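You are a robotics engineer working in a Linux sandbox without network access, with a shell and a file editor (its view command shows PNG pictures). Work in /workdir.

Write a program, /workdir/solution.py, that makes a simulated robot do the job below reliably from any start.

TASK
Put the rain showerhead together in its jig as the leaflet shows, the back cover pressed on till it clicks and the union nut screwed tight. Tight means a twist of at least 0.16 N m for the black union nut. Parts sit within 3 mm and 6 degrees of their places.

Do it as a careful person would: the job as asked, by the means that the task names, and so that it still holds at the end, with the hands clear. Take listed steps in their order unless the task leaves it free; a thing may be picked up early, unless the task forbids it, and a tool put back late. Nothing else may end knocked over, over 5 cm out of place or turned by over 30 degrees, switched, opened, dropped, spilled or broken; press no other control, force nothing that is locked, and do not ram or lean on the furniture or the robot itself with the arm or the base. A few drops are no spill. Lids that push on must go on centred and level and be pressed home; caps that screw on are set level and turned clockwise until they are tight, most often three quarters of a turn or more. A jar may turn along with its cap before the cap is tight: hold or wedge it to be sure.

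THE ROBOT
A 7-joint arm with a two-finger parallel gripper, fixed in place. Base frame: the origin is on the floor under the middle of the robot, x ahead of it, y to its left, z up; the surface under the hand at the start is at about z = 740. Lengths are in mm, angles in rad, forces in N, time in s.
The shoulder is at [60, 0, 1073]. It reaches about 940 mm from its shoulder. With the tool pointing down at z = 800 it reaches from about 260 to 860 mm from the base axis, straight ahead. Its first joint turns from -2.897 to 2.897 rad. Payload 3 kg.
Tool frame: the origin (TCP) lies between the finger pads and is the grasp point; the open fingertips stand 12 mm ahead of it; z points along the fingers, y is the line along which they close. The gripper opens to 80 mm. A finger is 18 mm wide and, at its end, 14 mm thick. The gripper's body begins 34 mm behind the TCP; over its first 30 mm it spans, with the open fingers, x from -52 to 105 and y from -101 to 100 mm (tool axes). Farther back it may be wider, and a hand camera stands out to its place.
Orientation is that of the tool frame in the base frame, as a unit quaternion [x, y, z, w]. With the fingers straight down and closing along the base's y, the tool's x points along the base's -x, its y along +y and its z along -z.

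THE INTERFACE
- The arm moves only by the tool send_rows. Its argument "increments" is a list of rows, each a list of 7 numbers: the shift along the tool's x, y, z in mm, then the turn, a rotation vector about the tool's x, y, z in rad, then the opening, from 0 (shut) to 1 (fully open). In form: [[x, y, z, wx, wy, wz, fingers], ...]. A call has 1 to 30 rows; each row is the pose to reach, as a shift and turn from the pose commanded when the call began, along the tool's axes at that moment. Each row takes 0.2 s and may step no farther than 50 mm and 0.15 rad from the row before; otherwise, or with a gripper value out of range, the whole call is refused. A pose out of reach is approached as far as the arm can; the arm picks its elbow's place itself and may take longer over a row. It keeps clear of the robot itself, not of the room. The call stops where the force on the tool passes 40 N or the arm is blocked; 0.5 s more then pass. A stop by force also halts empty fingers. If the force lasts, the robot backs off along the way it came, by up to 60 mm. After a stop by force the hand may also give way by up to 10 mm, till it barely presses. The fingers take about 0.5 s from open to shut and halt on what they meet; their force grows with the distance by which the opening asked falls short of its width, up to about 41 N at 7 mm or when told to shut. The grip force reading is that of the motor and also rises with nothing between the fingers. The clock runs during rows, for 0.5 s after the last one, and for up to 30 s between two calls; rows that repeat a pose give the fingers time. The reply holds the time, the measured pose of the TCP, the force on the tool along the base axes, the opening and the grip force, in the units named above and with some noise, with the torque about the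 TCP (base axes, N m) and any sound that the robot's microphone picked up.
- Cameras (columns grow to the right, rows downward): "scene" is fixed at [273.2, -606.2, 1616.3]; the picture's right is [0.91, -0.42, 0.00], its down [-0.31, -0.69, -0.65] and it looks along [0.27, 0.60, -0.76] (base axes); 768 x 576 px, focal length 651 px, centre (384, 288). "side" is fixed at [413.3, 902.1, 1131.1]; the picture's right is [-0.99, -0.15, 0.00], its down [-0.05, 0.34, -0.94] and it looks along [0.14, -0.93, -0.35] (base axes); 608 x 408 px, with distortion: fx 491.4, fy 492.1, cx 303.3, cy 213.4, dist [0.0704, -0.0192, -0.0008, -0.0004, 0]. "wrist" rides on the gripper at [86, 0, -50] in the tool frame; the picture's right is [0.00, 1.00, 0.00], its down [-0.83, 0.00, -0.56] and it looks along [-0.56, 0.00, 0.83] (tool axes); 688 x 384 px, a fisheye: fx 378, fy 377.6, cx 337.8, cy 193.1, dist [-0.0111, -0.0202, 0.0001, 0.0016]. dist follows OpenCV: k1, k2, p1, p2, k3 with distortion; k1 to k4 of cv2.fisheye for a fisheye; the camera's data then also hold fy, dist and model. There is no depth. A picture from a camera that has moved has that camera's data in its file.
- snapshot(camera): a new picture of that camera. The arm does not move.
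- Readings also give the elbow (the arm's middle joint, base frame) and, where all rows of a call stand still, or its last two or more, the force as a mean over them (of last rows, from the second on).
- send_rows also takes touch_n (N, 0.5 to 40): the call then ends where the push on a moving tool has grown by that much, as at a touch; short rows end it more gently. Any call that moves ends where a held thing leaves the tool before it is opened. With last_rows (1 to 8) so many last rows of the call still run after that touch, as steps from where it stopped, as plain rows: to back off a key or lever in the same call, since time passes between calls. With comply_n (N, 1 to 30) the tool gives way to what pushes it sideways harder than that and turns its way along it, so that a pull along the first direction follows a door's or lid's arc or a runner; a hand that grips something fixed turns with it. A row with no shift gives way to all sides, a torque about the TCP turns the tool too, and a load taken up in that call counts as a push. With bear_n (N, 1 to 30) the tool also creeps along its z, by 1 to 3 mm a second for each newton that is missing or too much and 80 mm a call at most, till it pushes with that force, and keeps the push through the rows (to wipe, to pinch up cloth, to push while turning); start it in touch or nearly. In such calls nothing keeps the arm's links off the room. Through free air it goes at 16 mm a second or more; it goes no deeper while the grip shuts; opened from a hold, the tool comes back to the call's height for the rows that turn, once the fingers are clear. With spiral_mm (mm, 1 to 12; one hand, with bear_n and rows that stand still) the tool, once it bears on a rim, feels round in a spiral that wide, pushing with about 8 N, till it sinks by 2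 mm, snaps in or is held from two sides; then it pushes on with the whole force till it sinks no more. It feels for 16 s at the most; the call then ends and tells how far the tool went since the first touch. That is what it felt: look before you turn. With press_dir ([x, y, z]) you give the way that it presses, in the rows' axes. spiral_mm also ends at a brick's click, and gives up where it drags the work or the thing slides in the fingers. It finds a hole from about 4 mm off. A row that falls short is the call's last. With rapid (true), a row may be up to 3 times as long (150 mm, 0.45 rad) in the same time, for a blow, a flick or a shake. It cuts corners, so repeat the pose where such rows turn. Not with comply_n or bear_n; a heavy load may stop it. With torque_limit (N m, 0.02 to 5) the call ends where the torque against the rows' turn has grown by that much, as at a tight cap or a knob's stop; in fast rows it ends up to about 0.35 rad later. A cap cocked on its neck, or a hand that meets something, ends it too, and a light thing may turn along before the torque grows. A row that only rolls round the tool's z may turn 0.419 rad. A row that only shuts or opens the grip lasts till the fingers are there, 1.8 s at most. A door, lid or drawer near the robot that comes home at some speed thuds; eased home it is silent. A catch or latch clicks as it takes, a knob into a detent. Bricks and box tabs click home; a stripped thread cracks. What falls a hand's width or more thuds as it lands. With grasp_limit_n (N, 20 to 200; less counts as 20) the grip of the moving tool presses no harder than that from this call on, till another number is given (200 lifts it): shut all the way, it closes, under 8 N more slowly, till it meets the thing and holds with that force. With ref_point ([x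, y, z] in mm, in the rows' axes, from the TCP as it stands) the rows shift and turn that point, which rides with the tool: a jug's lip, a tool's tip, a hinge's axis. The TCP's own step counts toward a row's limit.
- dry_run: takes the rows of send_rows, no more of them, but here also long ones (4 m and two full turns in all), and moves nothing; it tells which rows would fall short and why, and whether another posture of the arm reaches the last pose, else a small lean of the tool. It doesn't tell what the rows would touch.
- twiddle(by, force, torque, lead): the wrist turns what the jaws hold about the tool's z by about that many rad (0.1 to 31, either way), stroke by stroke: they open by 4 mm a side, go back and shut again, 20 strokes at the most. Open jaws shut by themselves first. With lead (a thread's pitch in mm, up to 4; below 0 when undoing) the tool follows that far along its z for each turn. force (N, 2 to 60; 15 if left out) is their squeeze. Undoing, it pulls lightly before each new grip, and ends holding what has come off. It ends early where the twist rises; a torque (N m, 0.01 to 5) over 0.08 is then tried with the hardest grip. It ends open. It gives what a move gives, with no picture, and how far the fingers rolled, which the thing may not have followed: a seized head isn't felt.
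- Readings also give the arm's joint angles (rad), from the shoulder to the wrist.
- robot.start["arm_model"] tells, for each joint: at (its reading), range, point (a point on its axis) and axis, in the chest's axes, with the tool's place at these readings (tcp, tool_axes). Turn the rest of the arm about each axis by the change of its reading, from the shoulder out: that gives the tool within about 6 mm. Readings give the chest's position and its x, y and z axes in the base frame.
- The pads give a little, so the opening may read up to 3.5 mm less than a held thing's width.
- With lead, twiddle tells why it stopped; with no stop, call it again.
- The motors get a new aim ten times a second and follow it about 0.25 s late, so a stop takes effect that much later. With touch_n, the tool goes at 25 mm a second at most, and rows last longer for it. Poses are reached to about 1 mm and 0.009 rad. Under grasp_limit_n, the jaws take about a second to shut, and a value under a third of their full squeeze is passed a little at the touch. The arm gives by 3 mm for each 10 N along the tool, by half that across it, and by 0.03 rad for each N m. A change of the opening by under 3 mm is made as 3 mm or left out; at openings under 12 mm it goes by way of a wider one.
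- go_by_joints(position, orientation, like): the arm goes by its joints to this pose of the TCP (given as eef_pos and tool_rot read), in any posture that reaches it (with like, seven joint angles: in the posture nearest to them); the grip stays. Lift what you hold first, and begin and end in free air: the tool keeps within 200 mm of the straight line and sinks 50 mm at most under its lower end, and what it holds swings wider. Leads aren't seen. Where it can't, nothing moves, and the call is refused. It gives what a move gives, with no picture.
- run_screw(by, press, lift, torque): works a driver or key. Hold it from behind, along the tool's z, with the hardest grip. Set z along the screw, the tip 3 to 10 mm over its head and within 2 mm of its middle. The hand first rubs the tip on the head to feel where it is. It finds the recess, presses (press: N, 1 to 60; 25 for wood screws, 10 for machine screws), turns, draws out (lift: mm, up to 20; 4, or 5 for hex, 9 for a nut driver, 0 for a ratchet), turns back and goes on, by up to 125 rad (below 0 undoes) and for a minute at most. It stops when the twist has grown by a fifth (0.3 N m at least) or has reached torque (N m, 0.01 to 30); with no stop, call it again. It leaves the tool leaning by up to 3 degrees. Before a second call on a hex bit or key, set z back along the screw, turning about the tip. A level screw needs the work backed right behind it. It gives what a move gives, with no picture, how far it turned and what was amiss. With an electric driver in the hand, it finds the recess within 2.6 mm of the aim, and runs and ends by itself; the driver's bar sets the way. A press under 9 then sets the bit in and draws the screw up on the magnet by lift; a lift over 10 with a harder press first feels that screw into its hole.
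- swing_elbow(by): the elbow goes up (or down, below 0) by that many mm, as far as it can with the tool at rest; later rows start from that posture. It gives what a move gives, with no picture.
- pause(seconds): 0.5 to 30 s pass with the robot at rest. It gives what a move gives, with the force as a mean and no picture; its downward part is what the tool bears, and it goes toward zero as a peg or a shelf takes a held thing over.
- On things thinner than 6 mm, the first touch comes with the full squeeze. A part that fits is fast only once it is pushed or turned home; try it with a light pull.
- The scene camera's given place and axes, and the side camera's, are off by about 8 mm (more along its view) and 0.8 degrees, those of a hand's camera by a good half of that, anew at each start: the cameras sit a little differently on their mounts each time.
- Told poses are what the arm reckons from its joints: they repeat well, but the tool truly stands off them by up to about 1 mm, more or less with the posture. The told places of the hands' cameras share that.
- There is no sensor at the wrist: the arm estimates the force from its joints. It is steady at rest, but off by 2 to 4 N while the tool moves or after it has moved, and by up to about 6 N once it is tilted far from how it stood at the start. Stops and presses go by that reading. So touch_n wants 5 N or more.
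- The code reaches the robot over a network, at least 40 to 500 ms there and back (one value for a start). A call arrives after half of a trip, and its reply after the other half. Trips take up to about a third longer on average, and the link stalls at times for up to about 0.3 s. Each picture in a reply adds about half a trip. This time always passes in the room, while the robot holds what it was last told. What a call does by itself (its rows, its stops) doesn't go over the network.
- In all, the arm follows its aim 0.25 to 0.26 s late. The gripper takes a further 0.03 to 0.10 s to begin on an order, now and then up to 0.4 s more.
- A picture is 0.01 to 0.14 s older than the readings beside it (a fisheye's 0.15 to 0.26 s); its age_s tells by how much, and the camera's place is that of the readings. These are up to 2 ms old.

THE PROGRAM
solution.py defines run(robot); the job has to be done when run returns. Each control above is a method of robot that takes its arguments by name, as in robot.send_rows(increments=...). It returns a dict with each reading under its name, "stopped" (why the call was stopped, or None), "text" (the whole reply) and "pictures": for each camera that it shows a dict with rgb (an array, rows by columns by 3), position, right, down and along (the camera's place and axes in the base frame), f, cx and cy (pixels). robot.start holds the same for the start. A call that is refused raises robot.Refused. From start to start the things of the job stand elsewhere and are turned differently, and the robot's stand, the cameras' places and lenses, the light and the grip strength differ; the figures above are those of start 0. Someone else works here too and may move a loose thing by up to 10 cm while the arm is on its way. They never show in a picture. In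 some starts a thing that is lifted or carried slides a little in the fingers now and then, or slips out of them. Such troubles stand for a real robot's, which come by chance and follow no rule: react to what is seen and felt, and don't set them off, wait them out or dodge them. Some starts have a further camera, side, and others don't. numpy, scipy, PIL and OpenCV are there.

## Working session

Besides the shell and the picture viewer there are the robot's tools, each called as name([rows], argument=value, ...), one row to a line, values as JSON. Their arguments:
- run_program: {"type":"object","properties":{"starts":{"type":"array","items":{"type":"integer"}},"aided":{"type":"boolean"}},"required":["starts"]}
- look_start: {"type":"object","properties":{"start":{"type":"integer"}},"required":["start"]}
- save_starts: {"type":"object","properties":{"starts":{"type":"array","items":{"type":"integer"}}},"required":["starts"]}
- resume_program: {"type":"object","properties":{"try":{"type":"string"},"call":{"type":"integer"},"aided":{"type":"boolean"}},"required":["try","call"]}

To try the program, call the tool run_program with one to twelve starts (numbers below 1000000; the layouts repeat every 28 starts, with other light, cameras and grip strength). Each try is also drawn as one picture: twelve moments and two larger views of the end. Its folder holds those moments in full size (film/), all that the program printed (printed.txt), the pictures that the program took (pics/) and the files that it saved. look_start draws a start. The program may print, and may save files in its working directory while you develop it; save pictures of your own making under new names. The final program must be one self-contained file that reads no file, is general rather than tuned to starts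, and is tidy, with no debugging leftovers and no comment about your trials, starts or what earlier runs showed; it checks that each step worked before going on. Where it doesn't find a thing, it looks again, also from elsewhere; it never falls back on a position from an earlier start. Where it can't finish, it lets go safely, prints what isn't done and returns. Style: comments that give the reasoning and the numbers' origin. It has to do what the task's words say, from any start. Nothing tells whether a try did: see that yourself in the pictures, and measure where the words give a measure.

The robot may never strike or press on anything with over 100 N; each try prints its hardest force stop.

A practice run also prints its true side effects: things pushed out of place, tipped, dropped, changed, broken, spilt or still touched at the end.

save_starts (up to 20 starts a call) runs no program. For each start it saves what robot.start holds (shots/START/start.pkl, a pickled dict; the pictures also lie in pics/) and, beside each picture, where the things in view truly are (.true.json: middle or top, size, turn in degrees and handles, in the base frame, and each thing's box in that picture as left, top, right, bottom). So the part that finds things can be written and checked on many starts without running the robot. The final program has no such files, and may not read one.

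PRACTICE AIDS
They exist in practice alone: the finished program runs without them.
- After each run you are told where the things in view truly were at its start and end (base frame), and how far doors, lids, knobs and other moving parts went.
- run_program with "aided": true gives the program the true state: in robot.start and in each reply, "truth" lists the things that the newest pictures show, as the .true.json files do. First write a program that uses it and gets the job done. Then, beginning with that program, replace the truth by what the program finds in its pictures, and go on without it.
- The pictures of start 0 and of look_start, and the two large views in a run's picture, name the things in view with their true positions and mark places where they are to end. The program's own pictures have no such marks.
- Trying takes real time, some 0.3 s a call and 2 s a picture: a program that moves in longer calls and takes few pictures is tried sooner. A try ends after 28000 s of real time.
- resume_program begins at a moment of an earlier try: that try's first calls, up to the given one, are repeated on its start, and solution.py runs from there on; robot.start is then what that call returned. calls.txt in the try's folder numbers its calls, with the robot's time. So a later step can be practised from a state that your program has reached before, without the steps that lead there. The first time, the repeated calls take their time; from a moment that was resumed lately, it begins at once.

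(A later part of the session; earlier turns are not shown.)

```bash
cd /workdir/dev; sed -n 1,310p src/g_job.py
```

```text
# ---------------------------------------------------------------- what stands where

@dataclass(eq=False)
class Part:
    name: str
    proper: Kind
    seat: tuple                     # x, y, z and yaw of its place in the plate's frame
    aim: float                      # it may first meet something this far over where it is let go
    slack: float                    # if it stops less than this far over that height, it has gone in
    kind: Kind = None               # the proper kind, or a tipped one after a fall
    where: np.ndarray = None        # None while it is lost
    trail: tuple = ()               # poses near which it was lost
    seated: np.ndarray = None       # its measured pose in the plate's frame, once it is in

    def __post_init__(self):
        self.kind = self.proper

    def lose(self, *trail):
        self.where = self.seated = None
        self.trail = [upright(*t[:2, 3], TABLE, yaw_of(t)) for t in trail]


SURVEYS = ((1070, 0), (1000, 14), (1000, -14))      # height, and degrees to the side


class Bench:
    """Knows what stands on the table, moves the hand clear of it, and looks for what is missing."""

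    def __init__(self, robot):
        self.robot, self.arm = robot, Arm(robot)
        self.plate = self.leaflet = None
        self.held = self.grasp = None       # the part in the hand, and the tool's pose in its frame
        self.places = []                    # where parts lay at first: there is table for certain
        # The leaflet's order: grey, blue, blue, grey side by side, the spreader across them, the cover,
        # and then the small parts into and onto its neck.
        self.strips = [Part(f"{'grey' if kind is GREY else 'blue'} strip {n + 1}", kind, (0, y, 4, 0), 6, 2.2)
                       for n, (kind, y) in enumerate(zip((GREY, BLUE, BLUE, GREY), POCKETS))]
        self.spreader = Part("spreader", SPREADER, (0, 0, 19, np.pi / 2), 10, 2.5)
        self.cover = Part("back cover", COVER, (0, 0, 11.5, 0), 5, 2.2)
        self.limiter = Part("flow limiter", LIMITER, (0, 0, 36, 0), 5, 1.3)
        self.washer = Part("strainer washer", WASHER, (0, 0, 48, 0), 4, 1.3)
        self.ball = Part("ball joint", BALL, (0, 0, 58, 0), 7, 2)
        self.nut = Part("union nut", NUT, (0, 0, 61, 0), 17, 2.5)
        self.parts = [*self.strips, self.spreader, self.cover, self.limiter, self.washer, self.ball, self.nut]

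    def things(self, *without, jig=True):
        """(solids, pose) of all that is known to stand on the table."""
        found = [(p.kind.shape.solids, p.where if p.seated is None else self.plate @ p.seated)
                 for p in self.parts if p.where is not None and p is not self.held and p not in without]
        if self.leaflet is not None:
            found.append(([LEAFLET_STAND], self.leaflet))
        return found + [(JIG, self.plate)] * (jig and self.plate is not None)

    def load(self):
        """Points on the hand and on what it holds, in the tool frame."""
        points = [BODY, finger_points(self.arm.opening)]
        if self.held:
            shape = self.held.kind.shape
            points.append(apply(inv(self.grasp), np.vstack([*shape.solids, shape.points[::4]])))
        return np.vstack(points)

    def travel(self, target):
        """Goes to a pose with the hand and its load 15 mm clear of everything.

        A load rises only where it must, so that it has not far to fall."""
        start, room, points = self.arm.tool, Room(self.things()), self.load()
        path, heights = [start, *between(start, target, 15)], []
        z = start[2, 3] if self.held else max(start[2, 3], target[2, 3])
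        for p in path:
            swept = apply(raised(p, -p[2, 3]), points)
            while z < 1050 and min(room.clearance(swept + (0, 0, z)), swept[:, 2].min() + z - TABLE) < 15:
                z += 5
            heights.append(z)
        # The arm lags, so each height is reached two steps early.
        heights = np.r_[heights[2:], z, z] if self.held else np.full(len(path), z)
        corners = [0, *(1 + np.flatnonzero(np.diff(heights, 2))), len(path) - 1]
        self.arm.move(*(raised(path[i], heights[i] - path[i][2, 3]) for i in corners), target, step=25 if self.held else 40)

    def look_from(self, tool):
        self.travel(tool)
        return self.arm.look()

    def look_at(self, point, distance, lean, yaw=None):
        """Looks at a point from whichever side suits the arm; with a `yaw`, along that line if it can."""
        room, ahead = Room(self.things()), bearing(point)

        def cost(tool):
            aside = 0 if yaw is None else abs(wrap(yaw_of(tool @ DOWNWARD) - yaw, np.pi))
            return strain(tool) + 3 * crowding(room.clearance(apply(tool, BODY)) - 10) + aside
        self.arm.opening = 80
        return self.look_from(min((looking_at(point, distance, ahead + rad(turn), rad(lean + more))
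                                   for more in (0, 15) for turn in range(-90, 181, 30)), key=cost))

    # ------------------------------------------------------------ the first look round

    def jig_views(self):
        """Pictures in which to look for the jig: from the fixed cameras, then from the hand where it stands."""
        for camera in ("scene", "side"):
            if camera in self.robot.start["pictures"]:
                yield View(self.robot.snapshot(camera=camera)["pictures"][camera])
        here = self.arm.tool[:3, 3]
        for turn in (0, -60, 60):
            self.arm.move(hand((*here[:2], 1080), bearing(here) + rad(turn)))
            yield self.arm.look()

    def find_plate(self):
        """Finds the face plate, and from six sides how the wrist camera truly sits."""
        self.arm.grip(80)
        for view in self.jig_views():
            for score, jig in jig_spots(view, (250, 0), 700)[:1]:
                if score > 0.3 and self.measure_plate(jig[:3, 3] + (0, 0, 14)):
                    return
        raise Setback("the jig was not found")

    def measure_plate(self, centre):
        views, sightings = [], []
        # Turns show the camera's offset from the tool's axis, leans its height.
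        for turn, lean, distance in ((0, -25, 290), (-80, 0, 230), (0, 0, 230), (80, 0, 230), (165, 0, 230), (165, -30, 230)):
            self.arm.move(looking_at(centre, distance, bearing(centre) + rad(turn), rad(lean)))
            view = self.arm.look()
            sighting = plate_in(view, centre)
            if sighting is not None:
                views.append(view)
                sightings.append(sighting)
                centre = sightings[0][:3, 3]
        if len(views) < 4:
            return False
        mount, plate, miss = calibrate(views, sightings)
        if miss > 2.5:
            return False
        self.arm.mount, self.plate = mount, upright(*plate[:3, 3], yaw_of(plate))
        return True

    def survey(self, height, shift):
        """Six overlapping pictures of the table on both sides of the jig."""
        views = []
        self.arm.opening = 80
        for radius, turn, lean in ((640, 0, -5), (640, 32, -5), (420, 45, -15), (420, 0, -15), (420, -45, -15), (640, -32, -5)):
            b = bearing(self.plate[:2, 3]) + rad(turn + shift)
            views.append(self.look_from(hand((radius * np.cos(b), radius * np.sin(b), height), b, rad(lean))))
        self.arm.unwind()
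        return views

    def find_leaflet(self, views):
        behind = 1.3 * self.plate[:2, 3]
        found = [(score, view, where) for view in views for score, where in leaflet_spots(view, behind, bearing(behind))[:1]]
        found.sort(key=lambda f: -f[0])
        fits = [fit(view, LEAFLET, where, (4, 20, 1, 0, 0.5, 1.5), *[v for v in views if v is not view])
                for score, view, where in found[:3] if score > 0.5]
        if fits:
            self.leaflet = max(fits, key=lambda f: f[1])[0]

    def table_spots(self, kind, views):
        """(score, view, pose) of the places on the free table that look like a kind of part, the best first."""
        views = [view.past(self.things()) for view in views]
        return sorted(((score, view, where) for view in views for score, where in
                       part_spots(view, kind, apply(view.told, (0, 0, view.eye[2] - TABLE)), 400)[:4]), key=lambda f: -f[0])

    def find(self, part, views):
        """Looks for a part that stands on the table as it should."""
        kind, best = part.kind, 0.35
        for score, view, guess in self.table_spots(kind, views)[:14]:
            if score < best:
                break
            spread = (3, 3, 0.5, 0, 0, 2 * (kind.ways <= 4))
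            where, support = fit(view, kind.shape, guess, spread)
            # From afar a grey strip's holes are too small to see, so it is told by not being the spreader.
            if kind is GREY and fit(view, SPREADER.shape, guess, spread)[1] > 0.7:
                continue
            score *= (1 + support) / 2 if kind is GREY else support
            if score > best and (kind is not SPREADER or support > 0.7):
                where = where if support > 0.6 else guess
                best, part.where = score, upright(*where[:2, 3], TABLE, yaw_of(where))

    def find_all(self):
        """Surveys until every loose part is found. The plainest go first, and are then not taken for others."""
        order = (COVER, BLUE, SPREADER, GREY, NUT, LIMITER, WASHER, BALL)
        for height, shift in SURVEYS:
            missing = sorted((p for p in self.parts if p.where is None), key=lambda p: order.index(p.proper))
            if missing or self.leaflet is None:
                views = self.survey(height, shift)
                if self.leaflet is None:
                    self.find_leaflet(views)
                for part in missing:
                    self.find(part, views)
        self.places = [p.where[:2, 3] for p in self.parts if p.where is not None]

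    # ------------------------------------------------------------ a part that has fallen or been moved

    def track_down(self, part):
        """Finds a lost part, however it lies: first round where it was lost, then all over the table."""
        if part.trail and self.look_round(part, part.trail[-1]):
            return
        for height, shift in SURVEYS:
            if any(self.look_round(part, clue) for clue in self.clues(part, self.survey(height, shift))):
                return
        raise Stuck(f"the {part.name} was not found")

    def look_round(self, part, where):
        view = self.look_at(where[:3, 3], 320, STRAIGHT_DOWN)
        return any(self.examine(part, clue) for clue in self.clues(part, [view]))

    def clues(self, part, views):
        """The three likeliest places of a lost part. Large ones fall near their trail; small ones may be on the cover."""
        kind = part.proper
        found = [(score, where) for score, _, where in self.table_spots(kind, views)]
        for view in views:
            if kind not in TIPPED:
                clear = view.past(self.things())
                found += [fit(clear, kind.shape, raised(where, 15), (6, 6, 4, 0, 0, 5))[::-1] for where in part.trail]
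            elif self.cover.seated is not None:
                found += cover_spots(view, kind, self.plate)
        taken = [p.where for p in self.parts if p.where is not None and p.seated is None or p.seated is not None and p in self.strips]
        clues = []
        for score, where in sorted(found, key=lambda f: -f[0]):
            if score > 0.25 and not any(coincide(where, other, kind) for other in clues + taken):
                clues.append(where)
        return clues[:3]

    def examine(self, part, clue):
        """Looks at a place from above and from the side, and fits the part to it in every way that it may lie."""
        proper, (x, y, z), yaw = part.proper, clue[:3, 3], yaw_of(clue)
        views = [self.look_at((x, y, z + 10), 200, lean, yaw + np.pi / 2).past(self.things()) for lean in (STRAIGHT_DOWN, 5)]
        if proper in TIPPED:
            side, head = TIPPED[proper]
            tries = [(kind, upright(x, y, z), (5, 5, 2, 0, 0, 0)) for kind in (proper, head)]
            tries += [(side, upright(x, y, z, rad(turn)), (6, 6, 2, 0, 0, 8)) for turn in range(0, 360, 24)]
        else:
            tries = [(proper, upright(x, y, TABLE, yaw), (4, 4, 1, 1, 0.3, 3))]
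            tries += [(proper, upright(x, y, TABLE + up, yaw) @ pose(turn=(rad(roll), 0, 0)), (4, 4, 4, 7, 5, 3))
                      for up in (6, 15, 24, 33) for roll in ((0,) if proper is COVER else (0, -20, 20))]
        fits = [(*fit(views[0], kind.shape, guess, spread, views[1]), kind) for kind, guess, spread in tries]
        where, support, kind = max(fits, key=lambda f: f[1] + 0.04 * (f is fits[0]))
        if support < 0.55:
            return False
        if kind.ways > 4 and proper in (LIMITER, WASHER):       # the washer is alike on both faces
            kind = TIPPED[proper][1] if proper is LIMITER and not shows_dots(views[0], where) else proper
        part.kind, part.where = kind, where
        return True

    def follow_up(self, part, view):
        """Measures a loose part anew in a close picture; says whether it is there."""
        kind = part.kind
        where, support = fit(view.past(self.things(part)), kind.shape, part.where, (3, 3, 0.4, 0, 0, 2 * (kind.ways <= 4)))
        if support > (0.6 if kind is part.proper else 0.4):
            part.where = where
            return True
        part.lose(part.where)
        return False

    def measure_head(self, view):
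        """The plate lies loose in its jig, so it is measured anew by whatever shows on it."""
        if self.cover.seated is not None:
            shape, offset, others = COVER.shape, self.cover.seated, self.things(*self.parts[:8], jig=False)
        else:
            marks = [m for s in self.strips for m in (
                pocket_dots(s.seat[1]) if s.seated is None else [moved(s.seated, m) for m in s.kind.shape.marks])]
            shape, offset, others = Shape(marks=marks), np.eye(4), self.things(*self.strips, jig=False)
        if self.held:
            others = others + [(self.held.kind.shape.solids, view.tool @ inv(self.grasp))]
        where, support = fit(view.past(others), shape, self.plate @ offset, (0.8, 0.8, 0.1, 0.03, 0.03, 0.4))
        if support > 0.5:
            plate = where @ inv(offset)
            self.plate = upright(*plate[:2, 3], self.plate[2, 3], yaw_of(plate))


# ---------------------------------------------------------------- the job

PITCH = 2.0                 # of the nut's thread
NUT_TOP = 81.0              # over the plate's foot, once it is tight


class Job(Bench):

    # ------------------------------------------------------------ choosing a grip

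    def room_for(self, part):
        """A function that tells how much room a tool pose leaves the hand and its fingers, opened for the part."""
        everything, others = Room(self.things()), Room(self.things(part))
        fingers = finger_points(part.kind.opening)

        def room(tool):
            body = apply(tool, BODY)
            return min(everything.clearance(body), body[:, 2].min() - TABLE, others.clearance(apply(tool, fingers)))
        return room

    def plan(self, part):
        """The cheapest grip that suits both where the part lies and where it goes.

        Returns the part's pose, turned as the grip needs it, and the tool's pose in that frame."""
        kind, room = part.kind, self.room_for(part)
        options = grips(kind)
        if kind is not part.proper:
            options.insert(0, (-3, tipping_grip(kind)))
        best = np.inf, None, None
        for cost, grasp in options:
            if cost >= best[0]:
                break
            if kind is part.proper:
                cost += self.best_goal(part, grasp)[0]
            for where in alike(kind, part.where):
                tool = where @ grasp
                if cost + strain(tool) < best[0]:
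                    best = min(best, (cost + strain(tool) + crowding(room(tool)), where, grasp), key=lambda b: b[0])
        return best[1:]

    def best_goal(self, part, grasp):
        """Of the turns in which the part may sit, the one that suits the arm with this grip: (cost, turn)."""
```

```bash
cd /workdir/dev; sed -n 311,610p src/g_job.py
```

```text
        room, seat = Room(self.things(part)), self.let_go_at(part)
        options = sorted(((strain(goal @ grasp), goal) for goal in alike(part.kind, seat)), key=lambda o: o[0])[:4]
        cost, goal = min(((cost + crowding(room.clearance(apply(goal @ grasp, BODY))), goal) for cost, goal in options),
                         key=lambda o: o[0])
        return cost, inv(seat) @ goal

    def let_go_at(self, part):
        """The limiter and the washer are let go in the neck's mouth, since the fingers do not fit into it."""
        if part in (self.limiter, self.washer):
            return self.plate @ upright(0, 0, NECK_TOP + 0.7 - part.kind.tips)
        return self.plate @ upright(*part.seat)

    # ------------------------------------------------------------ taking a part

    def slide_clear(self, part, grasp):
        """Slides a long part under the shut fingertips to where this grip has room and is within reach."""
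        arm, room, others = self.arm, self.room_for(part), Room(self.things(part))
        outline, tool = apply(part.where, part.kind.shape.points), part.where @ grasp
        ways = [pose(apply(part.where @ upright(0, 0, 0, a), (d, 0, 0)) - part.where[:3, 3])
                for d in (12, 24, 40) for a in rad(np.arange(0, 360, 30))]
        way = max(ways, key=lambda w: min(room(w @ tool), spare_reach(w @ tool) - 8, others.clearance(apply(w, outline)) + 3, 10))
        top = (*part.where[:2, 3], outline[:, 2].max() + 12)
        tools = [hand(top, yaw_of(part.where) + k * np.pi / 2, rad(lean)) for lean in (0, 15, -15, 30, -30) for k in range(4)]
        tool = min(tools, key=lambda t: strain(t) + strain(way @ t) + tilt_of(t @ DOWNWARD)
                   + crowding(min(others.clearance(apply(p, BODY)) for p in (t, way @ t))))
        arm.opening = 0
        self.travel(raised(tool, 12))
        arm.lower(18)
        tool = raised(arm.tool, -1.5)       # about 4 N
        arm.follow([tool, *between(tool, way @ tool, 3)])
        arm.move(raised(arm.tool, 40))
        part.where = way @ part.where

    def close_in(self, part, grasp):
        """One look from well above the part and one from close by; says whether it lies as the grip was planned."""
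        self.arm.opening = part.kind.opening
        for height in (95, 35):
            before = part.where
            if not self.follow_up(part, self.look_from(raised(before @ grasp, height))):
                return False
            change = six(inv(before) @ part.where)
            if np.linalg.norm(change[:3]) > 8 or abs(change[5]) > rad(8):
                return False
        return True

    def approach(self, part):
        """Brings the open hand over a part, wherever it is by now; returns the tool pose that grips it."""
        for attempt in range(7):
            if part.where is None:
                self.track_down(part)
            part.where, grasp = self.plan(part)
            slides = part.kind.ways == 2 and part.where[2, 3] < TABLE + 3 and attempt < 5
            if spare_reach(part.where @ grasp) < 6:
                if not slides:
                    raise Stuck(f"the {part.name} is out of reach")
                self.slide_clear(part, grasp)
            elif self.close_in(part, grasp):
                if not slides or self.room_for(part)(part.where @ grasp) > 2:
                    return part.where @ grasp
                self.slide_clear(part, grasp)
        raise Setback(f"the {part.name} does not stay in place")

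    def take(self, part):
        arm, tool = self.arm, self.approach(part)
        arm.settle(raised(tool, 14), 0.6)
        if arm.lower(arm.tool[2, 3] - tool[2, 3]):
            if arm.tool[2, 3] > tool[2, 3] + 2.5:
                part.lose(part.where)
                raise Setback(f"the hand met something on the way down to the {part.name}")
            arm.move(raised(arm.tool, 0.8))
        arm.grip(part.kind.pinch)
        self.held, self.grasp = part, squared(inv(part.where) @ arm.tool, part.kind)
        if not self.holding:
            raise Setback(f"the {part.name} is not in the hand")

    @property
    def holding(self):
        kind = self.held.kind
        return max(kind.width - 5.5, kind.pinch + 0.5) < self.arm.width < kind.width + 6

    def check_grip(self, view):
        """Measures how the part sits in the hand; it may have slid."""
        part, kind = self.held, self.held.kind
        shape = kind.shape
        # Rubber narrows in the grip: a strip by 3.5 percent, the washer as far as the fingers go.
        if kind in (GREY, BLUE, WASHER):
            shape = shape.narrowed((self.arm.width + 0.25) / kind.width if kind is WASHER else 0.965)
        spread = np.array((0.5, 0.3, 0.3, 0.3, 0.7, 0) if kind.ways > 4 else (1.5, 1.5 if kind is COVER else 0.5, 0.5, 2, 1, 1))
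        guess = view.tool @ inv(self.grasp)
        where, support = fit(view, shape, guess, spread)
        if support < 0.7:
            slid = fit(view, shape, guess, spread + (3, 0, 3, 3 * (kind.ways == 2), 5, 0))
            if slid[1] > support + 0.12:
                where, support = slid
        if support < 0.45 or not self.holding:
            raise Setback(f"the {part.name} does not show where it should in the hand")
        self.grasp = inv(where) @ view.tool

    def set_down(self, part):
        """Puts the part on a free place of the table; one that is in the tipping grip is turned top up on the way.

        The part's x points across the line from the base, where the wrist leans freely both ways."""
        arm, room, points = self.arm, Room(self.things()), self.load()
        lean = tilt_of(self.grasp @ DOWNWARD)
        options = []
        for place in self.places:
            flat = upright(*place, TABLE, bearing(place) + np.pi / 2)
            for angle in (92, 87, 82, 77, 72) if part.kind is not part.proper and lean > rad(42) else (0,):
                tool = flat @ pose(turn=(0, -rad(angle), 0)) @ self.grasp
                tool = raised(tool, TABLE - apply(tool, points)[:, 2].min())
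                near = np.vstack([apply(tool, points), apply(flat @ tipping_grip(part.kind), BODY)])
                options.append((strain(tool) + crowding(room.clearance(near) - 15) - angle / 30
                                + 3 * crowding(apply(tool, BODY)[:, 2].min() - TABLE + 7), tool))
        tool = min(options, key=lambda o: o[0])[1]
        self.travel(raised(tool, 16))
        arm.lower(19)
        self.let_go(10)
        part.lose(tool @ inv(self.grasp))

    def let_go(self, wider):
        arm, part = self.arm, self.held
        arm.grip(part.kind.width + wider)
        part.where, self.held = arm.tool @ inv(self.grasp), None
        arm.move(raised(arm.tool, 8), raised(arm.tool, 60))

    # ------------------------------------------------------------ putting it in

    def put(self, part):
        arm = self.arm
        turn = self.best_goal(part, self.grasp)[1]
        for attempt in range(3):
            tool = raised(self.let_go_at(part) @ turn @ self.grasp, 54 if part is self.nut else 28)
            if attempt:
                arm.move(raised(arm.tool, tool[2, 3] - arm.tool[2, 3]))
            else:
                self.travel(tool)
            view = arm.look()
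            self.check_grip(view)
            if part is not self.cover:      # the cover hides the plate
                self.measure_head(view)
            tool = self.let_go_at(part) @ turn @ self.grasp
            if part is self.nut:            # its eye has to pass over the stem, which may lean
                tool = pose((*(apply(self.plate @ self.ball.seated, (0, 0, 44)) - self.plate[:3, 3])[:2], 0)) @ tool
            if arm.sink_to(tool, part.aim, part.slack):
                break
        else:
            raise Setback(f"the {part.name} does not go in")
        if part.kind is GREY:
            # An opening finger would strike the plate's rim, so the tips first rise over it.
            tips = apply(arm.tool, block((12.5, 9, 16)))[:, 2].min()
            arm.settle(raised(arm.tool, max(0, self.plate[2, 3] + RIM + 1.2 - tips)), 1)
        self.let_go(3.5 if part in self.strips else 8)

    def inspect(self, part, near):
        """Looks whether the part sits in its place, turned about as `near`."""
        seat = min(alike(part.proper, self.plate @ upright(*part.seat)), key=lambda w: abs(wrap(yaw_of(w) - yaw_of(near))))
        offset = inv(self.plate) @ seat
        yaw = swing_and_twist(self.arm.tool)[1] + bearing(seat[:2, 3])
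        inside = part in (self.limiter, self.washer)
        point = apply(self.plate, (0, 0, part.seat[2] + 10))
        view = self.look_from(looking_at(point, 150 if inside else 190, yaw, rad(-30) * inside))
        self.measure_head(view.past([(part.proper.shape.solids, seat)]))
        where, support = fit(view, part.proper.shape, self.plate @ offset, (1, 1, 0.5, 1, 1, part.proper.ways <= 4))
        found = inv(self.plate) @ where
        miss = six(inv(offset) @ found)
        if support < (0.3 if part is self.nut else 0.5) or np.linalg.norm(miss[:3]) > 2.5:
            return False
        part.kind, part.where = part.proper, where
        part.seated = found if part is self.ball else upright(*found[:2, 3], part.seat[2], yaw_of(found))
        return True

    def install(self, part):
        if part.where is None and part.trail:
            # What slipped right over its place may have fallen into it.
            last, seat = part.trail[-1], self.plate @ upright(*part.seat)
            if np.hypot(*(last - seat)[:2, 3]) < 12 and self.inspect(part, last):
                return
        self.take(part)
        # A part on its head takes two quarter turns, and each may take a move to a better place first.
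        for _ in range(6):
            if part.kind is not part.proper:
                self.set_down(part)
                self.take(part)
        if part.kind is not part.proper:
            raise Setback(f"the {part.name} does not stand up")
        self.put(part)
        if not self.inspect(part, part.where):
            part.lose(part.where)
            raise Setback(f"the {part.name} does not sit in its place")

    @property
    def clicked(self):
        """The cover clicks as it takes, and pops if it springs off again."""
        return self.arm.heard.rfind("snap") > self.arm.heard.rfind("pop")

    def press_cover(self):
        """Presses on the neck with shut fingers until the cover clicks.

        The push has to be central and straight: else one side goes down first, and the cover springs off again."""
        arm = self.arm
        top = apply(self.plate @ self.cover.seated, (0, 0, 54 if self.ball.seated is None else 92))
        tool = hand(top + (0, 0, 12), bearing(top))
        arm.opening = 0
        self.travel(raised(tool, 12))
        arm.settle(raised(tool, 5), 0.6)
        arm.lower(9)
        arm.press(lambda: self.clicked)
        arm.move(raised(arm.tool, 30))
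        if not self.clicked:
            raise Setback("the back cover did not click")

    def nut_height(self):
        """Feels, with a finger on either side of the stem, how far the nut stands over its tight height."""
        arm = self.arm
        top = apply(self.plate, (0, 0, NUT_TOP + 12.6))
        tool = hand(top, swing_and_twist(arm.tool)[1] + bearing(top))
        arm.move(raised(tool, 14))
        arm.grip(27)
        arm.lower(17)
        height = arm.tool[2, 3] - top[2]
        arm.move(raised(tool, 14))
        return height

    def tighten_nut(self):
        """Turns the nut clockwise, in strokes as long as the last joint allows, till it is down and resists."""
        arm = self.arm
        angles = np.arange(0.1, TWIST[1] - TWIST[0], 0.1)
        axis = apply(self.plate, (0, 0, NUT_TOP + 20))
        arm.opening = 54
        self.travel(hand(axis + (0, 0, 20), bearing(axis) + TWIST[1]))
        height = self.nut.seat[2] + 28 - NUT_TOP
        for _ in range(10):
            tool = hand(apply(self.plate, (0, 0, NUT_TOP + max(height, 0) - 7)), bearing(axis) + TWIST[1])
            arm.grip(54)
            arm.move(raised(tool, arm.tool[2, 3] - tool[2, 3]))
            arm.settle(tool)
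            arm.grip(0)
            if abs(arm.width - NUT.width) > 4:
                raise Setback("the union nut is not in the hand")
            # Twice the twist that is asked for, since the reading is off by up to 0.15 N m.
            free = arm.follow([tool @ pose((0, 0, PITCH * a / (2 * np.pi)), (0, 0, a)) for a in angles], torque_limit=0.35)
            height -= PITCH * (TWIST[1] - swing_and_twist(arm.tool)[1]) / (2 * np.pi)
            arm.grip(54)
            if not free:
                height = self.nut_height()
                if height < 2:
                    return
        raise Setback("the union nut does not get tight")

    # ------------------------------------------------------------ the whole

    def recover(self):
        """After a setback: notes where a part fell or puts it down, and takes the hand clear."""
        arm, part = self.arm, self.held
        if part and not self.holding:
            # It is missed up to a second after it fell, so the last 150 mm of its way count.
            self.held = None
            part.lose(*(tool @ inv(self.grasp) for tool in between(part.where @ self.grasp, arm.tool, 10)[-15:]))
        if not self.held:
            arm.grip(max(arm.opening, arm.width + 6))
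        arm.follow(between(arm.tool, raised(arm.tool, 20 if self.held else 50)))
        if self.held:
            self.set_down(part)

    def attempt(self, step, *parts):
        for _ in range(6):
            try:
                if self.setback:
                    self.recover()
                self.setback = None
                return step(*parts)
            except Setback as setback:
                self.setback = setback
                print(f"Trying again: {setback}.")
        raise Stuck(self.setback)

    def run(self):
        self.setback = None
        if self.plate is None:
            self.find_plate()
            self.find_all()
        self.strips.sort(key=lambda s: 0 if s.where is None else -np.hypot(*s.where[:2, 3]))
        for part in [*self.strips, *self.parts[4:]]:
            if part.seated is None:
                self.attempt(self.install, part)
            if self.cover.seated is not None and not self.clicked:
                self.attempt(self.press_cover)
        self.attempt(self.tighten_nut)
        self.arm.move(raised(self.arm.tool, 70))


def run(robot):
    Job(robot).run()
```

```bash
cd /workdir/dev; cat wrap.py build.sh mkx.sh tr.sh lib.py; cat x3.py; ls /workdir /workdir/dev
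```

```text
# ======== development only: records every call so that a try can be replayed offline
import pickle as _pk, time as _t, traceback as _tb, sys as _sys
_DEV = None
def _note(*a):
    print(*a, file=_DEV, flush=True)
def _d6(t):
    s = six(t); return '[' + ' '.join(f'{v:.1f}' for v in np.r_[s[:3], np.degrees(s[3:])]) + ']'
class _Log:
    def __init__(s, robot):
        s.r = robot; s.start = robot.start; s.Refused = robot.Refused; s.n = 0; s.truth = []
        s.f = None if getattr(robot, 'replay', False) is True else open('log.pkl', 'wb')
        s.put('start', {}, robot.start)
    def put(s, name, kw, r):
        if r.get('truth') and name != 'send_rows': s.truth = r['truth']
        if s.f is None: return
        r2 = dict(r)
        if r.get('pictures'):
            r2['pictures'] = {c: {k: v for k, v in p.items() if k != 'rgb'} for c, p in r['pictures'].items()}
        _pk.dump((name, kw, r2), s.f); s.f.flush()
    def __getattr__(s, name):
        def call(**kw):
            r = getattr(s.r, name)(**kw); s.n += 1; s.put(name, kw, r)
            if name == 'send_rows':
                f = _sys._getframe(2); who = []
                while f and len(who) < 4:
                    if f.f_code.co_name not in ('follow', 'w', '<listcomp>'): who.append(f.f_code.co_name)
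                    f = f.f_back
                opt = {k: v for k, v in kw.items() if k != 'increments'}
                _note(f"   {s.n} t={r['time']:.0f} {'<'.join(who[:3])} n={len(kw['increments'])} {opt or ''} p={r['eef_pos']} F={r['ft_force']} Mz={r['moment'][2]} w={r['grip_width']}/{r['grip_force']}",
                      r.get('heard', ''), ('STOP ' + r['stopped'][:90]) if r['stopped'] else '', 'OUT OF REACH' * ('out of reach' in r['text']))
            return r
        return call
_fit = fit
_FITS = []; _SUP = []
def fit(view, shape, guess, spread, *more):
    w, s = _fit(view, shape, guess, spread, *more)
    who = _sys._getframe(1).f_code.co_name
    _SUP.append(round(float(s), 2)); _FITS.append((LOG.n, who, view, shape, guess, w, s))
    if getattr(LOG.r, 'replay', False) is not True: del _FITS[:]
    if who not in ('<genexpr>', '<listcomp>', 'find', 'plate_in', 'examine', 'clues', 'find_leaflet'):
        t = ''
        if LOG.truth and who != 'measure_head':
            c = apply(w, (0, 0, max(q[:, 2].max() for q in shape.solids) / 2)) if shape.solids else w[:3, 3]
            b = min(LOG.truth, key=lambda u: np.linalg.norm(u['centre'] - c))
            t = f"est {c.round(1).tolist()} true {b['name'].split()[0]} {b['centre']} {b['yaw']} {b['tilt']} {b['foot_top_z']}"
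        _note(f'  {LOG.n} FIT {who} s={s:.2f} d={_d6(inv(guess) @ w)} {t}')
    return w, s
def _wrap(name):
    f = getattr(Job, name)
    def w(self, *a, **k):
        _note(f'{LOG.n} {name}', *[p.name for p in a if isinstance(p, Part)])
        if LOG.f is not None:
            st = dict(plate=self.plate, leaflet=self.leaflet, grasp=self.grasp, held=self.held and self.held.name,
                      arm={k: v for k, v in vars(self.arm).items() if k in ('mount', 'bias', 'opening', 'heard')},
                      parts={p.name: {k: v for k, v in vars(p).items() if k in ('where', 'seated', 'seat', 'trail')} for p in self.parts}, places=self.places,
                      kinds={p.name: 0 if p.kind is p.proper else 1 + TIPPED[p.proper].index(p.kind) for p in self.parts})
            with open('states.pkl', 'ab') as sf: _pk.dump((LOG.n, name, st), sf)
        if name == 'examine': del _SUP[:]
        try: r = f(self, *a, **k)
        except Setback as e:
            _note(f'{LOG.n} SETBACK in {name}: {e}'); raise
        if name == 'plan': _note('   plan: part', _d6(r[0]), 'grasp', _d6(r[1] @ DOWNWARD), 'twist %.2f reach %.0f' % (swing_and_twist(r[0] @ r[1])[1], spare_reach(r[0] @ r[1])))
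        if name == 'examine':
            p = a[0]; b = [u for u in LOG.truth if p.name.split()[0] in u['name']]
            _note('   ->', r, r and (_d6(p.where), 'proper' if p.kind is p.proper else ('side', 'head')[TIPPED[p.proper].index(p.kind)]), [(u['centre'], u['yaw'], u['tilt']) for u in b], 'best', sorted(_SUP)[::-1][:4])
        if name == 'clues': _note('   ->', [_d6(c) for c in r])
        if name == 'nut_height': _note('   ->', round(r, 1))
        if name == 'inspect' and a[0].seated is not None: _note('   seated', _d6(a[0].seated))
        if name == 'find_plate': _note('   mount', _d6(self.arm.mount), 'plate', _d6(self.plate))
        return r
    setattr(Job, name, w)
for _n in ('find_plate', 'find_all', 'plan', 'take', 'put', 'inspect', 'press_cover', 'tighten_nut', 'recover', 'slide_clear', 'set_down', 'track_down', 'examine', 'clues', 'nut_height'):
    if hasattr(Job, _n): _wrap(_n)
def restore(robot, run, call):
    job = Job(robot); best = first = None; job.setback = None
    with open(f'/workdir/runs/{run}/states.pkl', 'rb') as sf:
        try:
            while 1:
                n, name, st = _pk.load(sf)
                if n <= call: best = st
                if name == 'take' and first is None: first = st
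        except EOFError: pass
    job.plate, job.leaflet, job.grasp = best['plate'], best['leaflet'], best['grasp']
    vars(job.arm).update(best['arm'])
    for p in job.parts:
        vars(p).update(best['parts'][p.name])
        if p.name == best['held']: job.held = p
        if best.get('kinds', {}).get(p.name): p.kind = TIPPED[p.proper][best['kinds'][p.name] - 1]
    job.places = best.get('places') or [u['where'][:2, 3] for u in first['parts'].values() if u['where'] is not None]
    return job
_run = run
def run(robot):
    global LOG, _DEV
    _DEV = open('dev.txt', 'w')
    LOG = _Log(robot)
    try: _run(LOG)
    except Exception:
        _note(_tb.format_exc()); print(_tb.format_exc().splitlines()[-1])
#!/bin/bash
# build.sh [extra files]: dev build with call log;  build.sh final: plain build
cd /workdir
if [ "$1" = final ]; then cat dev/src/*.py > solution.py; else cat dev/src/*.py "$@" dev/wrap.py > solution.py; fi
python -m pyflakes solution.py 2>/dev/null; python -c "import ast;ast.parse(open('solution.py').read())"; wc -l solution.py
#!/bin/bash
# mkx.sh file "python config"
cd /workdir/dev; (cat $1; echo; echo "$2") > /tmp/x.py; ./build.sh /tmp/x.py
#!/bin/bash
# tr.sh run from to : trace between two call numbers, shortened
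awk -v a=$2 -v b=$3 '{n=$1+0; if ($1 ~ /^[0-9]+$/) c=n; if (c>=a && c<=b) print}' /workdir/runs/$1/dev.txt | sed "s/STOP stopped in row \([0-9]*\): the force on the tool changed.*/TOUCH\1/; s/{'touch_n': 7.0}//; s/\.0\([],]\)/\1/g; s/, /,/g; s/  */ /g; s/<run//g; s/<attempt//; s/<install//; s/ Mz=[-0-9.]*//" | cut -c1-${4:-150}
import sys,pickle,json,glob,os
for f in sorted(glob.glob('/workdir/dev/src/*.py')): exec(compile(open(f).read(),f,'exec'))
sys.path.insert(0,'/workdir/dev')
from mont import mont
np.set_printoptions(precision=2,suppress=True,linewidth=170)
def load(run, n): return pickle.load(open(f'/workdir/runs/{run}/{n}.pkl', 'rb'))
def vw(run,n,mount=np.eye(4)):
    d=load(run,n); v=View(d['pic'],mount,d['last']['grip_width']); v.truth=d['reply'].get('truth',[]); v.name=n; return v
def overlay(v,items,zoom=3,crop=True,gamma=.7,pad=15,size=None):
    im=(255*(v.rgb[:,:,::-1]/255.)**gamma).astype('uint8')
    E=[Edges(v,s,w) for s,w in items]
    uv=np.vstack([e.uv for e in E]) if E else np.zeros((0,2))
    x0=y0=0
    if crop and len(uv):
        x0,y0=np.maximum(uv.min(0)-pad,0).astype(int); x1,y1=(uv.max(0)+pad).astype(int); im=im[y0:y1,x0:x1]
    if size: zoom=min(size[0]/im.shape[1],size[1]/im.shape[0])
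    im=cv2.resize(im,None,fx=zoom,fy=zoom,interpolation=cv2.INTER_CUBIC)
    for e in E:
        if len(e.uv)==0: continue
        m,s=e.offsets(1)
        for p,ok in zip(e.uv,(abs(m)<1.2)&(s>CLEAR_EDGE/3)):
            cv2.circle(im,tuple((((p-(x0,y0)+.5)*zoom-.5)*16).astype(int).tolist()),16,(0,255,255) if ok else (255,0,255),-1,cv2.LINE_AA,4)
    cv2.putText(im,getattr(v,'name',''),(3,12),0,.45,(255,255,0),1)
    return im
def deg6(t):
    s=six(t); return np.r_[s[:3],np.degrees(s[3:])]
def readlog(run):
    L=[];f=open(f'/workdir/runs/{run}/log.pkl','rb')
    try:
        while 1: L.append(pickle.load(f))
    except EOFError: pass
    files={c:sorted(glob.glob(f'/workdir/runs/{run}/pics/*_{c}.png'),key=lambda p:int(os.path.basename(p).split('_')[0])) for c in('scene','side','wrist')}
    for i,(name,kw,r) in enumerate(L):
        for c,p in (r.get('pictures') or {}).items(): p['file']=files[c].pop(0) if files[c] else None
    return L
def pic(p):
    q=dict(p); q['rgb']=cv2.imread(p['file'])[:,:,::-1].copy(); return q
def views(run,mount=np.eye(4),L=None):
    out=[];L=L or readlog(run)
    for i,(name,kw,r) in enumerate(L):
        if 'grip_width' in r: w=r['grip_width']
        if name=='snapshot' and 'wrist' in r['pictures']:
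            v=View(pic(r['pictures']['wrist']),mount,w); v.truth=r.get('truth',[]); v.name=f'{run} {i}'; v.call=i; out.append(v)
    return out
class Fake: start={'grip_width':80}
class Run:
    def __init__(s,run):
        s.run=run; s.L=readlog(run); s.S=[]
        with open(f'/workdir/runs/{run}/states.pkl','rb') as f:
            try:
                while 1: s.S.append(pickle.load(f))
            except EOFError: pass
    def job(s,call):
        st=[x for x in s.S if x[0]<=call][-1][2]; job=Job(Fake)
        job.plate,job.leaflet,job.grasp=st['plate'],st['leaflet'],st['grasp']; vars(job.arm).update(st['arm'])
        for p in job.parts:
            vars(p).update(st['parts'][p.name])
            if p.name==st['held']: job.held=p
            if st.get('kinds',{}).get(p.name): p.kind=TIPPED[p.proper][st['kinds'][p.name]-1]
        return job
    def view(s,call):
        w=[r['grip_width'] for n,k,r in s.L[:call] if 'grip_width' in r][-1]; r=s.L[call][2]
        v=View(pic(r['pictures']['wrist']),s.S[-1][2]['arm']['mount'],w); v.truth=r.get('truth',[]); v.name=f'{s.run[4:]} {call}'; v.call=call; return v
    def snaps(s): return [i for i,(n,k,r) in enumerate(s.L) if n=='snapshot' and 'wrist' in r['pictures']]
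def tpose(t,kind):
    return upright(*t['centre'][:2],t['foot_top_z'][0],rad(t['yaw']+90*(kind is SPREADER)))
def tune(make,x0,groups,steps,rounds=2):
    """coordinate descent on shape parameters; groups: (views, pose, spread)"""
    def cost(x,poses):
        sh=make(x); tot=0;new=[]
        for (V,g,sp),w in zip(groups,poses):
            w=refine(V,sh,w,g,np.r_[sp[:3],rad(sp[3:])]+1e-4)[0]; new.append(w)
            for v in V:
                e=Edges(v,sh,w)
                if len(e.uv)<8: continue
                m,s=e.offsets(1.5); tot-=(ramp(s,.02,.12)/(1+(m/.7)**2)).mean()
        return tot/sum(len(g[0]) for g in groups),new
    x=np.array(x0,float); c,poses=cost(x,[g[1] for g in groups]); print(c)
    for r in range(rounds):
        for i,st in enumerate(steps):
            for sg in (1,-1):
                while st:
                    y=x.copy(); y[i]+=sg*st/(1+r); c2,p2=cost(y,poses)
                    if c2<c-2e-4: x,c,poses=y,c2,p2
                    else: break
        print(round(c,4),x,flush=True)
    return x,poses
def sub(p,a,b,new):
    p='/workdir/dev/src/'+p; s=open(p).read(); i=s.index(a); j=s.index(b,i) if b else len(s); open(p,'w').write(s[:i]+new+s[j:])
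def rep(p,a,b):
    p='/workdir/dev/src/'+p; s=open(p).read(); assert a in s,a; open(p,'w').write(s.replace(a,b))


_sink = Arm.sink_to
def sink_to(self, target, aim, slack):
    n = self.__dict__['_n'] = self.__dict__.get('_n', 0) + 1
    off = OFF * np.array([np.cos(2.4 * n), np.sin(2.4 * n), 0])
    self.settle(raised(pose(off) @ target, aim + 2.5))
    self.lower(aim + 4.5)
    h0 = self.tool[2, 3] - target[2, 3]; t0 = self.reading['time']; txt = ''
    if h0 > slack:
        self.feel_in(); txt = self.reading['text'].split('chest axes')[1].split('\n', 1)[-1][:130].replace('\n', ' ')
    h1 = self.tool[2, 3] - target[2, 3]
    print(JOB.held.name, f'{h0:.1f} -> {h1:.1f}', (self.tool[:2, 3] - target[:2, 3]).round(1), f"{self.reading['time'] - t0:.0f}s", txt)
    return h1 < slack
Arm.sink_to = sink_to
def run(robot):
    global JOB
    JOB = job = restore(robot, RUN, CALL)
    part = job.held
    job.put(part); job.inspect(part)
    job.tighten_nut = lambda: None
    job.run()
/workdir:
dev
pics
runs
shots
solution.py
start0

/workdir/dev:
D.pkl
a.png
b.png
base.py
build.sh
cal1.py
cal2.py
cam.py
dim_ball.png
dim_blue.png
dim_cover.png
dim_green.png
dim_grey.png
dim_nut.png
dim_red.png
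dim_white.png
lib.py
log.sh
m0.jpg
m1.jpg
m2.jpg
m3.jpg
m4.jpg
mkx.sh
mont.py
mount_24.npy
mount_8.npy
o.png
o1.txt
o2.txt
out.txt
plate_24.npy
plate_8.npy
sect.py
sheet.py
src
src_027
t1.py
t10.py
t11.py
t12.py
t13.py
t2.py
t3.py
t4.py
t5.py
t6.py
t7.py
t8.py
t9.py
tr.sh
wrap.py
x1.py
x2.py
x24.npy
x3.py
x_survey.py
```

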